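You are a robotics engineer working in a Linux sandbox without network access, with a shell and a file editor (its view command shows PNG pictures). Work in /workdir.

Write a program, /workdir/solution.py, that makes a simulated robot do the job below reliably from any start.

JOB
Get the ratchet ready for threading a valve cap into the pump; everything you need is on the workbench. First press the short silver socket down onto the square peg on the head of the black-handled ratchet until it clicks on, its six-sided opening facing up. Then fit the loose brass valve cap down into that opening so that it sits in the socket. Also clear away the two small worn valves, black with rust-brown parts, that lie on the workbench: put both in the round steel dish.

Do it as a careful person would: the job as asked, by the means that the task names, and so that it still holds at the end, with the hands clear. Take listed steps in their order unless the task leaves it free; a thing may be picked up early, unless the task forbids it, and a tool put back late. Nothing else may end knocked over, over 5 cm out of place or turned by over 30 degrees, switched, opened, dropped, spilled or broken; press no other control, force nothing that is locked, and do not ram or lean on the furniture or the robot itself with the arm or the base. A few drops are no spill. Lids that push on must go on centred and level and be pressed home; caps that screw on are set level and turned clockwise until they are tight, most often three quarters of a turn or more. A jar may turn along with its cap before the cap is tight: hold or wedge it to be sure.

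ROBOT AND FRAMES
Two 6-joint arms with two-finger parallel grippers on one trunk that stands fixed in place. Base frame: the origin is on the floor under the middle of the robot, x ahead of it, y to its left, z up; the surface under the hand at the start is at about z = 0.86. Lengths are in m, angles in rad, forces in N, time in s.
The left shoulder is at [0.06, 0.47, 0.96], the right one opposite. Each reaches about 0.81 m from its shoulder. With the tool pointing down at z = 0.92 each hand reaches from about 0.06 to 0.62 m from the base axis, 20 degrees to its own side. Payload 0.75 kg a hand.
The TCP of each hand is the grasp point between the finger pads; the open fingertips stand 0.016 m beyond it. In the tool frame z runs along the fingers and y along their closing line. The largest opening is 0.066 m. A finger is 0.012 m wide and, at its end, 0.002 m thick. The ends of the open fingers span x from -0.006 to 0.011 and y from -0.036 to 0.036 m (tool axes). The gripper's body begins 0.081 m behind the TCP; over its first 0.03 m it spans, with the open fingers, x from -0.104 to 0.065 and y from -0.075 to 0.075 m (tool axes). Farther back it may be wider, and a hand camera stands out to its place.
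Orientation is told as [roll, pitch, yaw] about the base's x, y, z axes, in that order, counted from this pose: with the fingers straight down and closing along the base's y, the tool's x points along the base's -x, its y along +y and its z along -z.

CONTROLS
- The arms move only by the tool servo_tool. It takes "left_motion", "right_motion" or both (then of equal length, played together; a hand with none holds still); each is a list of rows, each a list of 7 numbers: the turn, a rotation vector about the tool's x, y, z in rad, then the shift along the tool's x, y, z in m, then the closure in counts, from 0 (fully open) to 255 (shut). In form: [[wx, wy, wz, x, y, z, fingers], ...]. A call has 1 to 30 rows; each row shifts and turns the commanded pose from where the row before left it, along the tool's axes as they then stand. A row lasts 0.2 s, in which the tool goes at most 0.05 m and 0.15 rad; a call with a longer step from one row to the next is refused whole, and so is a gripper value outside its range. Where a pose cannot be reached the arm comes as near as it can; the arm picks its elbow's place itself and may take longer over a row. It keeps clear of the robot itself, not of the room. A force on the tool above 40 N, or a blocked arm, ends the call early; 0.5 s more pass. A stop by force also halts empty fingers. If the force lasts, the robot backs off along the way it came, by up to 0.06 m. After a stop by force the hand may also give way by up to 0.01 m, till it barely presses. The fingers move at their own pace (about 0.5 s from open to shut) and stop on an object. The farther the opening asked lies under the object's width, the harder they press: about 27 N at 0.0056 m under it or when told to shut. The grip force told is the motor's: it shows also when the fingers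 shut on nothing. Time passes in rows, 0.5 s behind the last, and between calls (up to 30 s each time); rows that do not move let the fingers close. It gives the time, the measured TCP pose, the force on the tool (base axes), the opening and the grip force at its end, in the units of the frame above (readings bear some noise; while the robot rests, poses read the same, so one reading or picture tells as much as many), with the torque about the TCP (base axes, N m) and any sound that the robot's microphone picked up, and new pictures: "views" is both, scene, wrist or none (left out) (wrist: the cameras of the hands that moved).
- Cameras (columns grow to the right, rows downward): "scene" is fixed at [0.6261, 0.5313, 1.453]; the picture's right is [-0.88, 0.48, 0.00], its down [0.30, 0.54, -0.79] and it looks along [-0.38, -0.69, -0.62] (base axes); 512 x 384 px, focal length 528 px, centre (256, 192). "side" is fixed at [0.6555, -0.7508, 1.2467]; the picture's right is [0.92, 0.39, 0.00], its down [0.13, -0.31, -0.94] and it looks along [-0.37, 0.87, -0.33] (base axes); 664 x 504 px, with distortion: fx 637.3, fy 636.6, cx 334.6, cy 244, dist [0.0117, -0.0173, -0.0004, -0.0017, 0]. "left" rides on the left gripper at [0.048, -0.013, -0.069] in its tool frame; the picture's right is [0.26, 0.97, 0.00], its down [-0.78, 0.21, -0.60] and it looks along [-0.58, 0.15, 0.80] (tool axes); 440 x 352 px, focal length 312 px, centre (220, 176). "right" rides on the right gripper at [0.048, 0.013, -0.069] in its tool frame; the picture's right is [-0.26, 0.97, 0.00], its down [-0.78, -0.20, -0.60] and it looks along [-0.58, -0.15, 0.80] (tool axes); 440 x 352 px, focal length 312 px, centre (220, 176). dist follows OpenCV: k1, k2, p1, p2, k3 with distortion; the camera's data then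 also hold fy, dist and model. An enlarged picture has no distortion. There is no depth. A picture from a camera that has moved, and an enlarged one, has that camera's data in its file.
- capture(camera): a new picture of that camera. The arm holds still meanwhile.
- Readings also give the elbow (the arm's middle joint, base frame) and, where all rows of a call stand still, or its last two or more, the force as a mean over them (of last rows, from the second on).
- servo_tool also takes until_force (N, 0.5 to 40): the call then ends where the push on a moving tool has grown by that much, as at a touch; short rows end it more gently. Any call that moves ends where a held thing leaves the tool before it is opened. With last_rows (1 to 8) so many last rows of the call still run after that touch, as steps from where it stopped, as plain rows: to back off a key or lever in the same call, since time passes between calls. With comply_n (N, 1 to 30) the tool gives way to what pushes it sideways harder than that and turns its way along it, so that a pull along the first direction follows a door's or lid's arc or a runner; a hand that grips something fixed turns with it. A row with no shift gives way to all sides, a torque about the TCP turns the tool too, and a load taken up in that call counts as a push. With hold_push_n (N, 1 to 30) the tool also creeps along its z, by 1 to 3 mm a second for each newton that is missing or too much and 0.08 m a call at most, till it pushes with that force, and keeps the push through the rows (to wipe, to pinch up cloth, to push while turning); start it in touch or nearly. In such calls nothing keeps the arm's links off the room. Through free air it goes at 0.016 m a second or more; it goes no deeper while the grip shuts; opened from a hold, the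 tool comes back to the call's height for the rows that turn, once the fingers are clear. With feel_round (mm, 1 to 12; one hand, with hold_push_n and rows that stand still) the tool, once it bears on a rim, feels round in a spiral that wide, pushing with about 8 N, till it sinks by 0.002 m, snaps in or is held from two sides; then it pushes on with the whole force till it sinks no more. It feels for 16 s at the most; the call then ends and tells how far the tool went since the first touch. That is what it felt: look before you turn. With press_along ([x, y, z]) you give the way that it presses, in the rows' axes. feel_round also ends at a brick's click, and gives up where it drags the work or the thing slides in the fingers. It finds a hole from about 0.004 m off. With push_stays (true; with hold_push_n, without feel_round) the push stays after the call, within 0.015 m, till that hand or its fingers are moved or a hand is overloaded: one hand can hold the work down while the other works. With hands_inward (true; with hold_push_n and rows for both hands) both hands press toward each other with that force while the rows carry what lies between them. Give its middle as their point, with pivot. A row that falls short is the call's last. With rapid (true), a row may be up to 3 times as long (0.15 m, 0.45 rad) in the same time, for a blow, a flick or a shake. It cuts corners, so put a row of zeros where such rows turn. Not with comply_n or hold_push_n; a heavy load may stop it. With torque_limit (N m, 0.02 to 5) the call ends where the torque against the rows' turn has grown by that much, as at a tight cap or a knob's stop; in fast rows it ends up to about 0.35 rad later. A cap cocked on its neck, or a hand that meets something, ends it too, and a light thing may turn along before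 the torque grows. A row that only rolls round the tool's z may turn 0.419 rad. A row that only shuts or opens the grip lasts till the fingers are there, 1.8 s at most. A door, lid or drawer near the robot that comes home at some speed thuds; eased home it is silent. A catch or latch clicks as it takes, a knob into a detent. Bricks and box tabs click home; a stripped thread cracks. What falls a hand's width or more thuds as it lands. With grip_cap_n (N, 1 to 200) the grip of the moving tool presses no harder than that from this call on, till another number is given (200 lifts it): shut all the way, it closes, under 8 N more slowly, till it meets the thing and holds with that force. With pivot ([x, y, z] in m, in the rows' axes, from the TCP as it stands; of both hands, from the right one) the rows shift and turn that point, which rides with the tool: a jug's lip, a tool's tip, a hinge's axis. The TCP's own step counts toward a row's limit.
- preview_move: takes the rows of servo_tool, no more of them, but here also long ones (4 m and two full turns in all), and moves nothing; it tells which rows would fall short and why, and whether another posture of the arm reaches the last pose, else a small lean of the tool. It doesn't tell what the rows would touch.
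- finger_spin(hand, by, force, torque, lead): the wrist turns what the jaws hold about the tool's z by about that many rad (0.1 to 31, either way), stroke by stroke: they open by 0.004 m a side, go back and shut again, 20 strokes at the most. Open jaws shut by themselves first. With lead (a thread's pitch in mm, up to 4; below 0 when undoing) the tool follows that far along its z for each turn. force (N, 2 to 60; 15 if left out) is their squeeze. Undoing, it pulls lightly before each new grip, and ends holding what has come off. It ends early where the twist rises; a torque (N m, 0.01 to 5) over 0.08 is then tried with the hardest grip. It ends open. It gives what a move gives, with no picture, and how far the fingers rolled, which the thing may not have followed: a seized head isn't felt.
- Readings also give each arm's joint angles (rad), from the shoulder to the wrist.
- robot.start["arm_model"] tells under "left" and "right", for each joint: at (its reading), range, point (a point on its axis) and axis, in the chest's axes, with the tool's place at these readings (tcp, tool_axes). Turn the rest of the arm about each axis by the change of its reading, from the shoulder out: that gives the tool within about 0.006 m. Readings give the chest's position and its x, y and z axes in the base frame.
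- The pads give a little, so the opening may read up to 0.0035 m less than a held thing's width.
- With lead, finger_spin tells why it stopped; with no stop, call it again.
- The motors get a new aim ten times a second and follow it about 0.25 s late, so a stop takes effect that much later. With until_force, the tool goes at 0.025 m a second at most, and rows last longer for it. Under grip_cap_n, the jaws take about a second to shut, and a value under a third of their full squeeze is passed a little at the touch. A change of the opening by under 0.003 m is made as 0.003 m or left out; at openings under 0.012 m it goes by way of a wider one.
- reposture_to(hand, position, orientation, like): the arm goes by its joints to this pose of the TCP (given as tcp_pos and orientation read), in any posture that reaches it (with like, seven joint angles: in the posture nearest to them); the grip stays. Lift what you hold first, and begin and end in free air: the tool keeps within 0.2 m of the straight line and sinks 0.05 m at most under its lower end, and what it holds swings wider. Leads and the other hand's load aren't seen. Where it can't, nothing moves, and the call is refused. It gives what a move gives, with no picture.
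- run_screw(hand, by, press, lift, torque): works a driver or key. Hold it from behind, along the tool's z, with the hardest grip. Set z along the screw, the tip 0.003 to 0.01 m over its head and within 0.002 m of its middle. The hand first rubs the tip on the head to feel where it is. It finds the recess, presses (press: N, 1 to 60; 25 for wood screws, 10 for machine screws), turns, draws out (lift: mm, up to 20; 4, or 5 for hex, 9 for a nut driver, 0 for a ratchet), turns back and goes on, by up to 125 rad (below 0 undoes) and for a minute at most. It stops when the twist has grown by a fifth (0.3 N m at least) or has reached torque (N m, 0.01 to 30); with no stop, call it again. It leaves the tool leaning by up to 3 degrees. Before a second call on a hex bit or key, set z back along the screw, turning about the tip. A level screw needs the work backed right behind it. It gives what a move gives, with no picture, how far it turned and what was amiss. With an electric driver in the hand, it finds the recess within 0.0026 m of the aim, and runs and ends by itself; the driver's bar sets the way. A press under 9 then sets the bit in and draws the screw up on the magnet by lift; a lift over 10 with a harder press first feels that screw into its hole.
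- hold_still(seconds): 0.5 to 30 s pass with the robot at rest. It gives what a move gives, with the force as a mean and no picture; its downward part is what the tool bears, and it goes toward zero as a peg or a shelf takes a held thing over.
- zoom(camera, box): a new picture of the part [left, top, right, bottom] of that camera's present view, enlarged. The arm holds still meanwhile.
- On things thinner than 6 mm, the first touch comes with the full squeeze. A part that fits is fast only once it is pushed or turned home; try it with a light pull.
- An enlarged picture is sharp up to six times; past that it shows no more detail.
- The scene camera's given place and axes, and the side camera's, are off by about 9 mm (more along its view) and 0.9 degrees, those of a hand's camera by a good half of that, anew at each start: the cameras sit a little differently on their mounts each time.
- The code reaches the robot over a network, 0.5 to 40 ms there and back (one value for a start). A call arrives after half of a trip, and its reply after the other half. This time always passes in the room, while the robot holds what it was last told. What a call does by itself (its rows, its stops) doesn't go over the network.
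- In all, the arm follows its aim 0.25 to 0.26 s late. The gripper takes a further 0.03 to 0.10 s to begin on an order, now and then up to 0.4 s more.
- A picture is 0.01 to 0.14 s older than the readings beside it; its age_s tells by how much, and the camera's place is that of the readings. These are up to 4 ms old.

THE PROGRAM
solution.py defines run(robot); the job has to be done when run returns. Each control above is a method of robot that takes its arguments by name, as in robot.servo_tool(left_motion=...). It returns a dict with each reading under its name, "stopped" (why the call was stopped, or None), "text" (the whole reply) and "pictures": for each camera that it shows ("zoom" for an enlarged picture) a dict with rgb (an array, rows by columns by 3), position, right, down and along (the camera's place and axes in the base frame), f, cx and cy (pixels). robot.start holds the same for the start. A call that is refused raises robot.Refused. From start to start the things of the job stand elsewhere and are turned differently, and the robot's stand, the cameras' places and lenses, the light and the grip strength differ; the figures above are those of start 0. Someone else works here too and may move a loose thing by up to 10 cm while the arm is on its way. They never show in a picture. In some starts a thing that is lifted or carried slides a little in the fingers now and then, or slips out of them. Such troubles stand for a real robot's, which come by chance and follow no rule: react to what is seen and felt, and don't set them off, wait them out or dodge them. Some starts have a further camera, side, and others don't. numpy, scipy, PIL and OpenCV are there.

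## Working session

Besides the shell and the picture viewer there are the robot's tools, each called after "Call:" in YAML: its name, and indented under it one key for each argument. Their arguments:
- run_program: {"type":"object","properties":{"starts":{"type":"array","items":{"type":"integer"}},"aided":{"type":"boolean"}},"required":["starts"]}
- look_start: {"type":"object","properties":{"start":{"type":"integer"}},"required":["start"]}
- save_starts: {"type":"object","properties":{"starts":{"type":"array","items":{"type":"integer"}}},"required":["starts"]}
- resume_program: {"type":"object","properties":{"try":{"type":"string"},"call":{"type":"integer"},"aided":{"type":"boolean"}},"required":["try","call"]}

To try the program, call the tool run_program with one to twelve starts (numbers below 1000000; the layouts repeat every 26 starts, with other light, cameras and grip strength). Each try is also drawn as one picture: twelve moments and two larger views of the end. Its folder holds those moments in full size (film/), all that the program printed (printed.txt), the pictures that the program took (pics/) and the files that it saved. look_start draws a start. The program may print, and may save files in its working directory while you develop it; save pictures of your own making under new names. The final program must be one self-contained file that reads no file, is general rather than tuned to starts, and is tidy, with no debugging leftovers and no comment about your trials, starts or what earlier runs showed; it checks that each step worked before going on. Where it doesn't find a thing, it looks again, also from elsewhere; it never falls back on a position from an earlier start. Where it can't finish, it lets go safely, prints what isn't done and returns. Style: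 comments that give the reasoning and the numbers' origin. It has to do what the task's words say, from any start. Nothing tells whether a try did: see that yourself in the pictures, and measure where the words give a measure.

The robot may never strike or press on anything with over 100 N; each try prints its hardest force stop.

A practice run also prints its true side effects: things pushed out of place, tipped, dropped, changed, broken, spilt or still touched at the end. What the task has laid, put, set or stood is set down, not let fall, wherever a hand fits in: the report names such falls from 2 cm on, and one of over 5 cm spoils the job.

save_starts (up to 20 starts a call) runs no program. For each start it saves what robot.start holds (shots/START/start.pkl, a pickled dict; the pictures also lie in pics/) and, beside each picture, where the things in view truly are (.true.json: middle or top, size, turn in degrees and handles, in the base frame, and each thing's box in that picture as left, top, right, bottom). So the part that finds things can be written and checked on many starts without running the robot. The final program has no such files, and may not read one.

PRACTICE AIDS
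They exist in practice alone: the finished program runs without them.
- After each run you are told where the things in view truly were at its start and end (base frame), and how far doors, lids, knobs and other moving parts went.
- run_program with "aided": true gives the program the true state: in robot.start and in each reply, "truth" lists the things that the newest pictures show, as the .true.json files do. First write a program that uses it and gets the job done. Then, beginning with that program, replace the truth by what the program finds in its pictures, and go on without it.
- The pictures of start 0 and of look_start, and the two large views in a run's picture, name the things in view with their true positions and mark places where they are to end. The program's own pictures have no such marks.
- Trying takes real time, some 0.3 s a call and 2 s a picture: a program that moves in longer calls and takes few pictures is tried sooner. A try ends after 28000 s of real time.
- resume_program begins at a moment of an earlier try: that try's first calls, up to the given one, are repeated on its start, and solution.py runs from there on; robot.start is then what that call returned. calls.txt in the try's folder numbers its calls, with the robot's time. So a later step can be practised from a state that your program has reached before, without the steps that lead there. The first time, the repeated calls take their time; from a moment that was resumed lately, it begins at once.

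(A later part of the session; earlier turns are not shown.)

```bash
cd /workdir && cat p0_head.py p1_arm.py
```

```text
"""Press the socket onto the ratchet, seat the valve cap in it, put the two worn valves in the dish.

Lengths are in m and angles in rad; places are in the base frame unless a name says otherwise.
"""
from dataclasses import dataclass, field, replace
from functools import cached_property, lru_cache, partial
from itertools import product

import cv2
import numpy as np

BENCH = 0.86                    # height of the bench top, from the job sheet
UP = np.array([0.0, 0.0, 1.0])
FINGERS_DOWN = np.diag([-1.0, 1.0, -1.0])   # the tool's axes at orientation [0, 0, 0]
FULL_OPENING = 0.066
FINGERTIP = 0.016               # the fingertips' place along the tool's z


class Setback(Exception):
    """A step did not come off; the job looks again and goes on from what it sees."""


def turn(vector):
    """The rotation matrix of a rotation vector."""
    return cv2.Rodrigues(np.asarray(vector, float))[0]


def turn_vector(matrix):
    """The rotation vector of a rotation matrix."""
    sine = np.array([matrix[2, 1] - matrix[1, 2], matrix[0, 2] - matrix[2, 0], matrix[1, 0] - matrix[0, 1]]) / 2
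    size, cosine = np.linalg.norm(sine), (np.trace(matrix) - 1) / 2
    if cosine < -0.99:          # near a half turn the sine no longer gives the axis
        return cv2.Rodrigues(matrix)[0].ravel()
    return sine * np.arctan2(size, cosine) / max(size, 1e-12)


def hand_axes(yaw, lean):
    """Tool axes with the camera looking toward yaw and the fingers leaning that way from the vertical."""
    return turn([0, 0, yaw]) @ turn([0, -lean, 0]) @ FINGERS_DOWN


def heading(yaw):
    return np.stack([np.cos(yaw), np.sin(yaw), np.zeros_like(yaw)], -1)


def bearing(vector):
    return np.arctan2(vector[1], vector[0])


def nearest(angle, reference, period):
    """Of the angles that equal this one up to the period, the one nearest to the reference."""
    return reference + (angle - reference + period / 2) % period - period / 2


def angle_between(a, b):
    return float(np.arccos(np.clip(a @ b, -1, 1)))


def span(a, b):
    """The distance between two places, seen from above."""
    return float(np.hypot(a[0] - b[0], a[1] - b[1]))


# ---------------------------------------------------------------- arms

class Arm:
    """One arm, moved so that its soft joints end where they are wanted.

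    Each joint stops short of its command, by an amount that depends on the way it last moved (friction) and on
    its load. The commands therefore carry an offset for each joint; the offsets are learned as the arm works.
    """

    JOINTS = [0, 1, 3, 4, 5, 6]                         # the third of the seven readings is a fixed joint
    SIDE = np.array([1, 1, 1, 1, -1, 1.0])              # the way each joint makes a fine approach
    RUN_UP = np.array([5, 10, 12, 8, 22, 8]) * 1e-3     # a little more than each joint's slack
    WRIST_TO_TCP = 0.2

    def __init__(self, robot, name):
        self.robot, self.name = robot, name
        self.mirror = -1 if name == "left" else 1       # the sense of the first and last joint
        model = robot.start["arm_model"][name]
        chest, axes = np.array(robot.start["chest position"]), np.array(robot.start["chest axes"])
        self.home = np.array(model["at"])[self.JOINTS]
        self.ranges = np.array(model["range"])[self.JOINTS]
        self.pivots = np.array(model["point"])[self.JOINTS] @ axes + chest
        self.hinges = np.array(model["axis"])[self.JOINTS] @ axes
        self.hinges /= np.linalg.norm(self.hinges, axis=1)[:, None]
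        self.home_tcp = np.array(model["tcp"]) @ axes + chest
        self.home_axes = turn(turn_vector((np.array(model["tool_axes"]) @ axes).T))
        self.shoulder = self.pivots[1]
        self.lag = np.array([3, 9, 8, 4, -7, 2]) * 1e-3  # command less reading after a move toward SIDE
        self.closure = 0.0
        self.at_rest = True
        self.clicked = False                            # set when the microphone hears something snap home
        self.read(robot.start)
        self.command = self.tcp, self.axes
        self.restart_path()

    def listen(self, reply):
        self.clicked |= "snap" in reply["text"]
        return reply

    def read(self, reply):
        self.listen(reply)
        self.force = np.array(reply[self.name + "_contact_force"])
        self.tcp = np.array(reply[self.name + "_tcp_pos"])
        roll, pitch, yaw = reply[self.name + "_orientation"]
        self.axes = turn([0, 0, yaw]) @ turn([0, pitch, 0]) @ turn([roll, 0, 0]) @ FINGERS_DOWN
        self.opening = reply[self.name + "_opening"]
        self.q = self.inverse(self.tcp, self.axes, np.array(reply[self.name + "_joint angles"])[self.JOINTS])

    def forward(self, q):
        """The TCP, the tool's axes and the Jacobian at these joint angles."""
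        rotation, shift, hinges, pivots = np.eye(3), np.zeros(3), [], []
        for hinge, pivot, angle in zip(self.hinges, self.pivots, q - self.home):
            hinges.append(rotation @ hinge)
            pivots.append(rotation @ pivot + shift)
            rotation = rotation @ turn(hinge * angle)
            shift = pivots[-1] - rotation @ pivot
        tcp, hinges = rotation @ self.home_tcp + shift, np.array(hinges)
        return tcp, rotation @ self.home_axes, np.vstack([np.cross(hinges, tcp - np.array(pivots)).T, hinges.T])

    def inverse(self, tcp, axes, q):
        """The joint angles for a pose, by damped Newton steps from q."""
        for _ in range(30):
            at, turned, jacobian = self.forward(q)
            error = np.r_[tcp - at, turn_vector(axes @ turned.T)]
            if np.abs(error).max() < 1e-6:
                break
            step = np.linalg.solve(jacobian.T @ jacobian + 1e-6 * np.eye(6), jacobian.T @ error)
            q = q + step * min(1, 0.3 / np.abs(step).max())
            q[2] = max(q[2], 0.3)       # the elbow is straight at 0.2; past that it would flip
        return q

    def stretch(self, tcp, axes):
        """How far the wrist is from the shoulder at this pose; upper arm and forearm make 0.606 together."""
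        return np.linalg.norm(tcp - self.WRIST_TO_TCP * axes[:, 2] - self.shoulder)

    def posture(self, tcp, axes):
        """The elbow-up joint angles for a pose, or None if it is near a joint's end or a straight wrist."""
        if not 0.22 < self.stretch(tcp, axes) < 0.6:
            return None
        out = bearing(tcp - self.WRIST_TO_TCP * axes[:, 2] - self.shoulder)
        roll = out - nearest(bearing(axes[:, 1]) - np.pi / 2, out, 2 * np.pi)
        q = self.inverse(tcp, axes, np.array([self.mirror * out, 0.3, 1.1, 0, 1.0, self.mirror * roll]))
        inside = np.all(q > self.ranges[:, 0] + 0.08) and np.all(q < self.ranges[:, 1] - 0.08)
        reached = np.linalg.norm(self.forward(q)[0] - tcp) < 1e-4
        return q if inside and reached and q[4] > 0.25 and abs(q[3]) < 1.6 else None

    def back_lag(self, q):
        """The offsets after a move against SIDE: friction reverses, and at the shoulder it grows with the reach."""
        tcp, axes, _ = self.forward(q)
        reach = span(tcp - self.WRIST_TO_TCP * axes[:, 2], self.shoulder)
        return self.lag - self.SIDE * np.array([7, 8 + 70 * reach, 15, 7, 14, 7]) * 1e-3

    def restart_path(self):
        """Let the next path begin where the arm is, without whatever push it has on."""
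        self.wanted = self.q
        ends = self.lag, self.back_lag(self.q)
        self.offset = np.clip(self.commanded_joints() - self.q, np.minimum(*ends), np.maximum(*ends))

    def commanded_joints(self):
        return self.inverse(*self.command, self.q)

    def play(self, aims):
        """Command these joint angles one after the other, as rows within the limits of a row and of a call."""
        rows, poses = [], []
        tcp, axes = self.command
        for aim in aims:
            to_tcp, to_axes, _ = self.forward(aim)
            shift, spin = to_tcp - tcp, turn_vector(axes.T @ to_axes)
            parts = 1 + int(max(np.linalg.norm(shift) / 0.048, np.linalg.norm(spin) / 0.145))
            for _ in range(parts):
                rows.append([*(spin / parts).tolist(), *(axes.T @ shift / parts).tolist(), self.closure])
                tcp, axes = tcp + shift / parts, axes @ turn(spin / parts)
                poses.append((tcp, axes))
        for first in range(0, len(rows), 30):
            self.send(rows[first:first + 30])
            self.command = poses[first:first + 30][-1]

    def send(self, rows):
        try:
            reply = self.robot.servo_tool(**{self.name + "_motion": rows})
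        except self.robot.Refused as refusal:
            raise Setback(f"a move was refused ({refusal})") from refusal
        self.read(reply)
        self.at_rest = False
        if reply["stopped"]:
            self.command = self.tcp, self.axes          # a stop makes the measured pose the commanded one
            self.restart_path()
            raise Setback(reply["stopped"])

    def aims_along(self, postures):
        """The commands that take the joints through these postures; a joint that reverses takes up its slack first."""
        aims = []
        for q in postures:
            way = (q - self.wanted) * self.SIDE
            offset = np.where(way > 0.0007, self.lag, np.where(way < -0.0007, self.back_lag(q), self.offset))
            if np.abs(offset - self.offset).max() > 0.004:
                aims.append(self.wanted + offset)
            self.wanted, self.offset = q, offset
            aims.append(q + offset)
        return aims

    def postures_along(self, poses):
        postures = [self.wanted]
        for tcp, axes in poses:
            postures.append(self.inverse(tcp, axes, postures[-1]))
        return postures[1:]

    def follow(self, poses):
        """Go through these closely spaced poses, to a millimetre or two."""
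        self.play(self.aims_along(self.postures_along(poses)))

    def shift(self, vector, step=0.02):
        """Go straight by this vector from where the tool is, at one step a row."""
        self.restart_path()
        parts = int(np.ceil(np.linalg.norm(vector) / step))
        self.follow([(self.tcp + np.array(vector) * (k + 1) / parts, self.axes) for k in range(parts)])

    def route(self, tcp, axes, step, bow):
        """The poses on the way to this one, along a line whose middle is bowed out by the given vector.

        The tool turns on it as it would with all joints moving evenly, which keeps the wrist off its ends.
        """
        goal = self.posture(tcp, axes)
        if goal is None:
            raise Setback("a pose is out of reach")
        parts = 1 + int(max(np.linalg.norm(tcp - self.tcp) / step, np.abs(goal - self.q).max() / 0.12))
        return [(self.tcp + part * (tcp - self.tcp) + np.sin(np.pi * part) * bow, self.forward(self.q + part * (goal - self.q))[1])
                for part in np.arange(1, parts + 1) / parts]

    def travel(self, route, height):
        """Go up to the height, along the route but no lower than that, and down to its end."""
        if self.tcp[2] < height - 0.004:
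            self.shift((height - self.tcp[2]) * UP)
        self.restart_path()
        self.follow([(np.r_[tcp[:2], max(tcp[2], height)], axes) for tcp, axes in route])
        if route[-1][0][2] < height - 0.002:
            self.shift(route[-1][0] - self.tcp)

    def place(self, tcp, axes, tolerance=0.001, tries=3):
        """Settle on a nearby pose: every joint comes up to it from its SIDE, where its lag is repeatable."""
        for _ in range(tries):
            q = self.inverse(tcp, axes, self.q)
            self.restart_path()
            back = self.aims_along([q - self.SIDE * self.RUN_UP])[-1]
            self.play([back, back, q + self.lag - self.SIDE * self.RUN_UP / 2, q + self.lag])
            self.lag += 0.7 * (self.commanded_joints() - self.q - self.lag)
            if np.linalg.norm((self.tcp - tcp) * [1, 1, 0.5]) < tolerance:
                break
        self.wanted, self.offset = q, self.commanded_joints() - q      # a path from here reverses no joint needlessly

    def lower(self, tcp, axes, beyond=0.0, step=0.004):
        """Go straight down to the pose and so far beyond it, unless the tool is held back; tell whether it was."""
        start = self.forward(self.wanted)[0][2] - tcp[2]
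        for height in np.linspace(start, -beyond, 2 + int(max(0.0, start + beyond) / step))[1:]:
            self.follow([(tcp + (height + part * step) * UP, axes) for part in (0.4, 0)])
            if self.tcp[2] - tcp[2] > height + 0.003:       # in free air it keeps within 2 mm
                return True
        return False

    def press(self, most):
        """Push straight down, a few newtons more each time, until something snaps home or the force is reached.

        Each joint is commanded on by the torque that a downward force puts on it, so the push has no sideways part.
        """
        for _ in range(9):
            if self.clicked or self.force[2] > most:
                break
            self.play([self.commanded_joints() - 0.015 * self.forward(self.q)[2][2]])
            log('    press', mm(self.tcp), self.force, self.clicked)  #D

    def ease(self):
        """Take off whatever push the arm has on."""
        self.restart_path()
        self.follow([(self.tcp, self.axes)])

    def fingers(self, opening):
        self.closure = float(np.clip(255 * (1 - opening / FULL_OPENING), 0, 255))
        self.send([[0, 0, 0, 0, 0, 0, self.closure]])
```

```bash
cd /workdir && cat p2_plan.py p3_fit.py
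```

```text
# ---------------------------------------------------------------- things and room for the hand

@dataclass
class Kind:
    profile: list       # radius and height of the corners of its outline from the side, from the foot up
    width: float        # between the fingers
    grip: float         # how far from its foot the middle of the fingers' hold belongs
    period: float       # the turn about its axis after which it looks the same
    lying: tuple        # the tilts from the vertical at which it can rest on its side
    glint: float        # how high over the bench its brightest part is

    @property
    def height(self):
        return self.profile[-1][1]


# Sizes as measured in the hand cameras' pictures. The cap is held by its hexagon alone, which stays above the socket.
KINDS = {
    "socket": Kind([(0.012, 0), (0.015, 0.012), (0.015, 0.032)], 0.030, 0.020, np.pi / 3, (1.13, 1.57), 0.027),
    "cap": Kind([(0.0063, 0), (0.0099, 0.007), (0.012, 0.016), (0.012, 0.025)], 0.022, 0.0235, np.pi / 3, (1.36,), 0.015),
    "valve": Kind([(0.0077, 0), (0.0077, 0.0145), (0.0048, 0.018)], 0.014, 0.012, np.pi / 2, (1.65,), 0.008),
}
DISH_RADIUS, DISH_HEIGHT, DISH_FLOOR = 0.075, 0.042, 0.014
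PEG_TOP, PEG_LENGTH = 0.0325, 0.0105    # the peg's top is measured from the bench
RATCHET_LENGTH = 0.225                  # from the peg to the end of the handle
SOCKET_DEPTH = 0.0175                   # of its six-sided opening
SEAT = PEG_TOP - PEG_LENGTH             # the height of the socket's foot when it is on
APPROACH, RELEASE = 0.024, 0.016        # how much wider than a part the fingers open to come round it and to leave it
HEIGHT_DOUBT = 0.012                    # how far the bench may seem to lie off its true height
HOLD = np.array([0.0, 0.0, 0.010])      # the middle of the fingers' hold, in the tool frame


@dataclass(eq=False)
class Thing:
    """A thing's pose. Its z runs from its foot to its top; its x points to a corner, or along the ratchet's handle."""
    kind: str
    foot: np.ndarray        # the middle of its lower end; of ratchet and peg, the bench under the peg
    axes: np.ndarray = field(default_factory=lambda: np.eye(3))
    score: float = 0.0      # how well the picture agrees with it, from 0 to 1

    @property
    def axis(self):
        return self.axes[:, 2]

    @property
    def yaw(self):
        return bearing(self.axes[:, 0])

    @property
    def tilt(self):
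        return angle_between(self.axis, UP)

    @property
    def middle(self):
        return self.at(KINDS[self.kind].height / 2) if self.kind in KINDS else self.at(SEAT)

    def at(self, height):
        return self.foot + height * self.axis

    def moved(self, rotation, shift):
        return replace(self, foot=rotation @ self.foot + shift, axes=rotation @ self.axes)

    def seen_from(self, tcp, axes):
        """The thing in the frame of a tool at this pose."""
        return self.moved(axes.T, -axes.T @ tcp)

    def turned(self, rotation):
        return replace(self, axes=rotation @ self.axes)

    def hull(self):
        ring = heading(np.arange(12) * np.pi / 6)
        return np.vstack([radius * ring + z * UP for radius, z in KINDS[self.kind].profile]) @ self.axes.T + self.foot

    def resting(self, place):
        """The thing as it is turned, with its middle over the place and its lowest point at that height."""
        return self.moved(np.eye(3), place - np.r_[self.middle[:2], self.hull()[:, 2].min()])

    def hold(self):
        """Where to take it. Upside down it is taken by the end that is up; the fingertips stay off the bench."""
        point = self.at(KINDS[self.kind].grip if self.tilt < 2.3 else KINDS[self.kind].height / 3)
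        return np.r_[point[:2], max(point[2], self.hull()[:, 2].min() + 0.011)]

    def extent(self, points):
        """How far each point is from the thing as seen from above, and the height of the thing's top."""
        if self.kind == "dish":
            rim = np.hypot(*(points - self.foot)[:, :2].T) - DISH_RADIUS
            return np.maximum(rim, -rim - 0.012), BENCH + DISH_HEIGHT
        if self.kind == "ratchet":
            spine, radius, top = RATCHET_LENGTH * heading(self.yaw), 0.016, BENCH + PEG_TOP
        else:
            kind = KINDS[self.kind]
            spine, radius, top = kind.height * self.axis, max(kind.profile)[0], self.hull()[:, 2].max()
        flat, spine = (points - self.foot)[:, :2], spine[:2]
        along = np.clip(flat @ spine / (spine @ spine + 1e-12), 0, 1)
        return np.hypot(*(flat - along[:, None] * spine).T) - radius, top


def likeliest(things):
    return max(things, key=lambda thing: thing.score, default=None)


def lattice(xs, ys, zs):
    """Points about a centimetre apart through a box."""
    ticks = [np.linspace(low, high, 2 + int((high - low) / 0.014)) for low, high in (xs, ys, zs)]
    return np.stack(np.meshgrid(*ticks), -1).reshape(-1, 3)


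# The job sheet gives the body's outline; the pictures show it to be a cross of the fingers' rail and two mounts.
HAND_BODY = np.vstack([lattice((-0.03, 0.03), (-0.075, 0.075), (-0.115, -0.081)),
                       lattice((-0.104, -0.03), (-0.037, 0.037), (-0.125, -0.081)),
                       lattice((0.03, 0.065), (-0.035, 0.035), (-0.115, -0.065))])


def finger_point(opening, side, back, edge, outer=False):
    """A point in the tool frame, so far back from a fingertip, on the finger's edge toward (1) or off (-1) the camera.

    A finger is a wedge; its slopes were measured in the pictures.
    """
    thickness = 0.0017 + 0.34 * back if outer else 0.0
    return np.array([edge * (0.005 + back * (0.2 if edge > 0 else 0.35)),
                     side * (opening / 2 + 0.0967 * back + thickness), FINGERTIP - back])


@lru_cache
def finger_points(opening, side, length):
    return np.array([finger_point(opening, side, back, edge, outer)
                     for back in np.linspace(0, length, 8) for edge in (-1, 1) for outer in (False, True)])


def hand_points(opening):
    """Points that outline the hand, in the tool frame."""
    return np.vstack([HAND_BODY, finger_points(opening, -1, 0.07), finger_points(opening, 1, 0.07)])


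def washer_front(y):
    """The x up to which there is room: the washer stands at the back of the bench, its wheel ahead on the right."""
    return np.where(y < 0.03, 0.505, 0.555)


def crowding(tcp, axes, opening, others):
    """The cost of the hand's coming close to other things, the bench or the washer at this pose."""
    points = hand_points(opening) @ axes.T + tcp
    gaps = [points[:len(HAND_BODY), 2].min() - BENCH]
    for thing in others:
        aside, top = thing.extent(points)
        gaps.append(np.maximum(aside, points[:, 2] - top).min())
    # Where the hand has a thing to fetch, there is room at least to a little behind that thing.
    hold = tcp + axes @ HOLD
    washer = (points[:, 0] - np.maximum(washer_front(points[:, 1]), hold[0] + 0.025)).max()
    # A gap of 15 mm covers the errors of the looks and of the arm; a narrower one costs ever more.
    return sum((max(0.0, 0.015 - gap) / 0.006) ** 2 for gap in gaps) + (max(0.0, washer) / 0.008) ** 2


@dataclass
class Way:
    """A pose for a hand, and how awkward it is."""
    hand: "Hand"
    tcp: np.ndarray
    axes: np.ndarray
    cost: float
    goal: Thing = None      # where that brings what the hand holds


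def way_at(hand, tcp, axes, opening, others):
    """The pose with its cost, or None if it or the approach from above is out of reach."""
    twist = nearest(bearing(axes[:, 1]) - np.pi / 2 - bearing(tcp - hand.shoulder), 0, 2 * np.pi)
    stretch = hand.stretch(np.r_[tcp[:2], max(tcp[2], BENCH + 0.08)], axes)
    q = hand.posture(tcp, axes) if abs(twist) < 2.6 and stretch < 0.592 else None
    if q is None:
        return None
    # Best are a slight lean, a hand in line with its arm, and an elbow and a wrist that are not nearly straight.
    strains = [(lean_of(axes) - 0.26) / 0.5, twist, max(0.0, stretch - 0.55) / 0.03, max(0.0, 0.45 - q[4]) / 0.15]
    return Way(hand, tcp, axes, np.square(strains).sum() + crowding(tcp, axes, opening, others))


def cheapest(ways):
    return min(filter(None, ways), key=lambda way: way.cost, default=None)


def lean_of(axes):
    """The lean of hand_axes that these tool axes have."""
    return np.arctan2(-axes[2, 0], -axes[2, 2])


YAWS = np.radians(np.arange(-180, 180, 15))
LEANS = np.radians([-39, -34, -28, -20, -10, 5, 15, 22, 30, 38, 43, 48])    # beyond these the gripper's body meets the bench


def ways_to(hands, place, yaws, leans, opening, others, spot=HOLD):
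    """The ways in which these hands can bring a spot of the tool frame to a place, the best first."""
    poses = [hand_axes(yaw, lean) for yaw in yaws for lean in leans]
    ways = [way_at(hand, place - axes @ spot, axes, opening, others) for hand in hands for axes in poses]
    return sorted(filter(None, ways), key=lambda way: way.cost)


def carrying(held, goal):
    """The TCP and axes at which a thing, given in the tool frame, has the pose of the goal."""
    axes = goal.axes @ held.axes.T
    return goal.foot - axes @ held.foot, axes


def delivery(hand, held, goals, others):
    """The best way to bring a held thing to one of the goals, each given with its own cost, or None."""
    best = None
    for cost, goal in sorted(goals, key=lambda entry: entry[0]):
        if best and cost >= best.cost:
            break
        way = way_at(hand, *carrying(held, goal), KINDS[held.kind].width + RELEASE, others)
        best = cheapest([best, way and replace(way, cost=way.cost + cost, goal=goal)])
    return best


def unrest(part):
    """The cost of letting go of a part turned like this: it should come to rest upright, and without much of a fall."""
    rests = [(0.0, 0), *((tilt, 10) for tilt in KINDS[part.kind].lying), (np.pi, 25)]
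    return min(cost + ((part.tilt - tilt) / 0.1) ** 2 for tilt, cost in rests)


# ---------------------------------------------------------------- fitting outlines to pictures

class View:
    """A picture with its camera's place; blocked marks the pixels that show something in the way."""

    def __init__(self, picture, rotation=np.eye(3), shift=0.0, focal=np.inf):
        """The rotation and shift correct the camera's given place; the picture is shrunk to the focal length."""
        rows, columns, _ = picture["rgb"].shape
        steps = int(np.clip(np.round(focal / picture["f"] * 88), 22, 88))     # 88 steps keep both sides whole numbers
        scale = steps / 88
        rgb = cv2.resize(picture["rgb"].astype(np.float32), (round(columns * scale), round(rows * scale)), interpolation=cv2.INTER_AREA)
        self.eye = rotation @ picture["position"] + shift
        self.axes = np.array([picture["right"], picture["down"], picture["along"]]) @ rotation.T
        self.focal = scale * picture["f"]
        self.centre = scale * np.array([picture["cx"], picture["cy"]]) - 0.5    # as an index into the array
        self.rgb = cv2.GaussianBlur(rgb, (0, 0), 0.8)
        self.blocked = np.zeros(self.rgb.shape[:2], np.uint8)

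    def depth(self, points):
        return (points - self.eye) @ self.axes[2]

    def pixels(self, points):
        seen = (points - self.eye) @ self.axes.T
        return self.centre + self.focal * seen[..., :2] / np.maximum(seen[..., 2:], 1e-3)

    def shows(self, pixels, margin=2):
        height, width = self.blocked.shape
        column, row = np.moveaxis(np.round(pixels).astype(int), -1, 0)
        inside = (column >= margin) & (column < width - margin) & (row >= margin) & (row < height - margin)
        return inside & (self.blocked[row.clip(0, height - 1), column.clip(0, width - 1)] == 0)

    def block(self, points):
        """Mark what lies behind the convex body with these corners."""
        hull = cv2.convexHull(np.round(self.pixels(points)).clip(-9999, 9999).astype(np.int32))
        cv2.fillConvexPoly(self.blocked, hull, 1)

    @cached_property
    def tone_map(self):
        """Log colours relative to the mat, which fills most of any view: that cancels exposure and colour cast."""
        level = np.log(self.rgb + 10)
        return level - np.median(level[::4, ::4], axis=(0, 1))

    @cached_property
    def edge_map(self):
        """For each pixel cos and sin of twice its edge's direction, fading out where the edge is faint.

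        Contrast is taken as a ratio, so that exposure does not matter, and its sign is dropped, since shiny metal
        may be lighter or darker than what is behind it.
        """
        across, down = (cv2.Sobel(self.rgb, -1, *order, scale=1 / 8) / yardstick(self.rgb) for order in ((1, 0), (0, 1)))
        xx, yy, xy = (across ** 2).mean(2), (down ** 2).mean(2), (across * down).mean(2)
        doubled = np.dstack([xx - yy, 2 * xy]) / (xx + yy + FAINT_EDGE ** 2)[..., None]
        return cv2.GaussianBlur(doubled * (self.blocked == 0)[..., None], (0, 0), 1.5)

    def edges_near(self, pixels, normals, reach):
        """For each pixel the offset along its normal to the likeliest edge, and that edge's strength from 0 to 1."""
        steps = np.arange(-reach - 1.5, reach + 1.6, 0.5)
        line = pixels[:, None] + steps[:, None] * normals[:, None]
        along = (normals[:, ::-1] * [1, -1])[:, None]
        profile = sum(sample(self.rgb, line + side * along) for side in (-1, 0, 1)) / 3
        slope = np.sqrt(((profile[:, 2:] - profile[:, :-2]) ** 2).mean(2))
        before, here, after = slope[:, :-2], slope[:, 1:-1], slope[:, 2:]
        contrast = here / yardstick(profile[:, 2:-2].mean(2))
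        strength = contrast / (contrast + FAINT_EDGE) * ((here >= before) & (here > after))
        offset = steps[2:-2] + 0.25 * (after - before) / np.maximum(2 * here - before - after, 1e-6)
        best = np.arange(len(pixels)), np.argmax(strength * np.exp(-(steps[2:-2] / reach) ** 2), axis=1)
        return offset[best].clip(-reach - 1, reach + 1), strength[best]


FAINT_EDGE = 0.04       # relative change in brightness per pixel; the mat's stripes and the grain stay under it


def yardstick(level):
    """What a step in brightness is measured against: the level itself, but less near white, which the camera squeezes."""
    return np.minimum(np.minimum(level + 10, KNEE[0]), KNEE[1] - level)


KNEE = [140, 320]


def sample(image, pixels):
    pixels = pixels.astype(np.float32)
    return cv2.remap(image, pixels[..., 0], pixels[..., 1], cv2.INTER_LINEAR, borderMode=cv2.BORDER_REPLICATE)


class Shape:
    """The edges of a thing in its own frame: z along its axis, x toward a corner, the origin at its foot."""

    SPACING = 0.0015
    EITHER, ONE, BOTH = range(3)    # which of an edge's two faces have to face the camera for it to show

    def __init__(self, in_view=0.8):
        self.in_view = in_view      # the part of its outline that has to be in view for a full score
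        self.rows = []      # point, tangent, outward directions of two faces, and which of them it takes
        self.cores = []     # radius, lower and upper z of the cylinders that hide edges behind them
        self.tones = []     # points, and the mix of red, green and blue and its percentile that is read there

    def line(self, start, end, face, other_face, takes=EITHER, spacing=SPACING):
        start, end = np.asarray(start, float), np.asarray(end, float)
        length = np.linalg.norm(end - start)
        count = max(1, round(length / spacing))
        for part in (np.arange(count) + 0.5) / count:
            self.rows.append(np.r_[start + part * (end - start), (end - start) / length, face, other_face, takes])
        return self

    @staticmethod
    def corners(radius, z, sides):
        """The corners of a polygon, or of a circle if sides is 0; a square has its faces toward x and y."""
        count = sides or 40
        angles = (np.arange(count + 1) + (0.5 if sides == 4 else 0)) * 2 * np.pi / count
        return np.c_[radius * np.cos(angles), radius * np.sin(angles), np.full(count + 1, z)]

    def marking(self, radius, z, sides=0, face=UP, spacing=SPACING):
        """A rim or opening in an end face, seen whenever that face is."""
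        ring = self.corners(radius, z, sides)
        for start, end in zip(ring, ring[1:]):
            self.line(start, end, face, face, spacing=spacing)
        return self

    def body(self, radius, low, high, sides=0, flare=0.0, rims=()):
        """A prism, or a round body that widens by the flare; rims names the ends that have a sharp edge, 0 or 1."""
        ends = lower, upper = self.corners(radius, low, sides), self.corners(radius + flare, high, sides)
        faces = np.cross(lower[1:] - lower[:-1], upper[:-1] - lower[:-1])
        faces /= np.linalg.norm(faces[0])
        for k, face in enumerate(faces):
            self.line(lower[k], upper[k], face, faces[k - 1], self.EITHER if sides else self.ONE)
            for end in rims:
                self.line(ends[end][k], ends[end][k + 1], face, UP if end else -UP)
        self.cores.append((0.96 * radius * np.cos(np.pi / len(faces)), low + 0.0002, high - 0.0002))
        return self

    def tone(self, radius, z, mix, percentile=50):
        """Have the colour read on a ring; on the real thing the readings of all its rings add up to 1 or more."""
        self.tones.append((self.corners(radius, z, 24)[1:], np.array(mix, np.float32), percentile))
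        return self

    def likeness(self, view, axes, foot, slides=np.zeros((1, 2))):
        """For each slide across the picture, how well the colours are the thing's own, from 0 to 1."""
        readings = [np.percentile(sample(view.tone_map, view.pixels(ring @ axes.T + foot)[:, None] + slides) @ mix,
                                  percentile, axis=0) for ring, mix, percentile in self.tones]
        return (2 * sum(readings) - 1).clip(0, 1) if readings else np.ones(len(slides))

    @cached_property
    def table(self):
        return np.array(self.rows)

    def outline(self, view, axes, foot):
        """The edge points that face the camera at this pose, their pixels and their normals in the picture."""
        eye = axes.T @ (view.eye - foot)
        sight = eye - self.table[:, :3]
        first, second = (sight * self.table[:, 6:9]).sum(1), (sight * self.table[:, 9:12]).sum(1)
        # A face seen edge on is left out: all of its points would agree with any one strong line.
        least = 0.12 * np.linalg.norm(eye)
        rows = self.table[np.choose(self.table[:, 12].astype(int), [np.maximum(first, second) > least, first * second < 0,
                                                                     np.minimum(first, second) > least])]
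        sight = eye - rows[:, :3]
        clear = np.ones(len(rows), bool)
        for radius, low, high in self.cores:
            # The stretch of the line of sight between the core's two heights, and its nearest point to the axis.
            ends = np.sort((np.array([low, high]) - rows[:, 2:3]) / (sight[:, 2:] + 1e-12), axis=1).clip(0, 1)
            nearest_part = -(rows[:, :2] * sight[:, :2]).sum(1) / ((sight[:, :2] ** 2).sum(1) + 1e-12)
            passing = rows[:, :2] + nearest_part.clip(*ends.T)[:, None] * sight[:, :2]
            clear &= (ends[:, 0] == ends[:, 1]) | (np.hypot(*passing.T) > radius)
        points = rows[clear, :3] @ axes.T + foot
        pixels = view.pixels(points)
        along = view.pixels(points + 1e-4 * rows[clear, 3:6] @ axes.T) - pixels
        return points, pixels, along[:, ::-1] * [1, -1] / (np.linalg.norm(along, axis=1)[:, None] + 1e-12)


def refine(view, shape, fit, expected, slack, reaches=(5, 4, 3, 2, 2, 1.5)):
    """Draw a pose onto the nearest edges, by reweighted least squares.

    The pose is tied to the expected one: slack gives how far it may be off, along and then about the base's axes.
    """
    axes, foot = fit.axes, fit.foot
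    for step, reach in enumerate((*reaches, 2)):
        points, pixels, normals = shape.outline(view, axes, foot)
        shown = view.shows(pixels)
        if shown.sum() <= 0.4 * shape.in_view * len(shown):
            return replace(fit, score=0.0)
        points, pixels, normals = points[shown], pixels[shown], normals[shown]
        offset, strength = view.edges_near(pixels, normals, reach)
        if step == len(reaches):
            # Some of the outline may be hidden at no cost; beyond that, what is not seen counts against it.
            score = (strength * np.exp(-offset ** 2 / 2)).sum() / max(len(offset), shape.in_view * len(shown))
            return Thing(fit.kind, foot, axes, float(score * shape.likeness(view, axes, foot)[0]))
        across = np.c_[normals, -((pixels - view.centre) * normals).sum(1) / view.focal] @ view.axes
        across *= (view.focal / view.depth(points))[:, None]
        jacobian = np.c_[across, np.cross(points - foot, across)]
        # Neighbouring points err together, so all of them count as much as 40 points good to a pixel.
        weight = strength ** 2 / (1 + (2 * offset / reach) ** 2) ** 2 * 40 / len(offset)
        drift = np.r_[foot - expected.foot, turn_vector(axes @ expected.axes.T)]
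        tie = 1 / np.square(slack)
        change = np.linalg.solve(jacobian.T @ (weight[:, None] * jacobian) + np.diag(tie),
                                 jacobian.T @ (weight * offset) - tie * drift)
        foot, axes = foot + change[:3], turn(change[3:]) @ axes


def search(view, shape, guesses, radius, slack, plane=UP):
    """The best fit of a shape within the radius of any of the guessed poses.

    Each guess's outline is slid across the picture, as if the thing moved in the plane with the given normal; the
    best few places are then refined.
    """
    tops = []
    for guess in guesses:
        points, pixels, normals = shape.outline(view, guess.axes, guess.foot)
        middle = points.mean(0)
        if view.depth(middle) < 0.04:
            continue
        reach = 2 * min(80, int(radius * view.focal / view.depth(middle) / 2 + 1))
        slides = np.stack(np.meshgrid(*[np.arange(-reach, reach + 1, 2)] * 2), -1).reshape(-1, 2)
        doubled = np.c_[normals[:, 0] ** 2 - normals[:, 1] ** 2, 2 * normals[:, 0] * normals[:, 1]]
        places = (pixels[:, None] + slides).astype(np.float32)
        found = cv2.remap(view.edge_map, places[..., 0], places[..., 1], cv2.INTER_NEAREST)
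        agreement = np.einsum("psk,pk->s", found, doubled.astype(np.float32)) / len(points)
        agreement *= shape.likeness(view, guess.axes, guess.foot, slides)
        ray = np.r_[(view.pixels(middle) + slides[agreement.argmax()] - view.centre) / view.focal, 1] @ view.axes
        moved = view.eye + ray * ((middle - view.eye) @ plane) / (ray @ plane) - middle
        if np.linalg.norm(moved) < 3 * radius:
            tops.append(replace(guess, foot=guess.foot + moved, score=agreement.max()))
    tops.sort(key=lambda top: -top.score)
    fits = [refine(view, shape, top, top, slack) for top in tops[:6]]
    return likeliest(fits) or replace(guesses[0], score=0.0)
```

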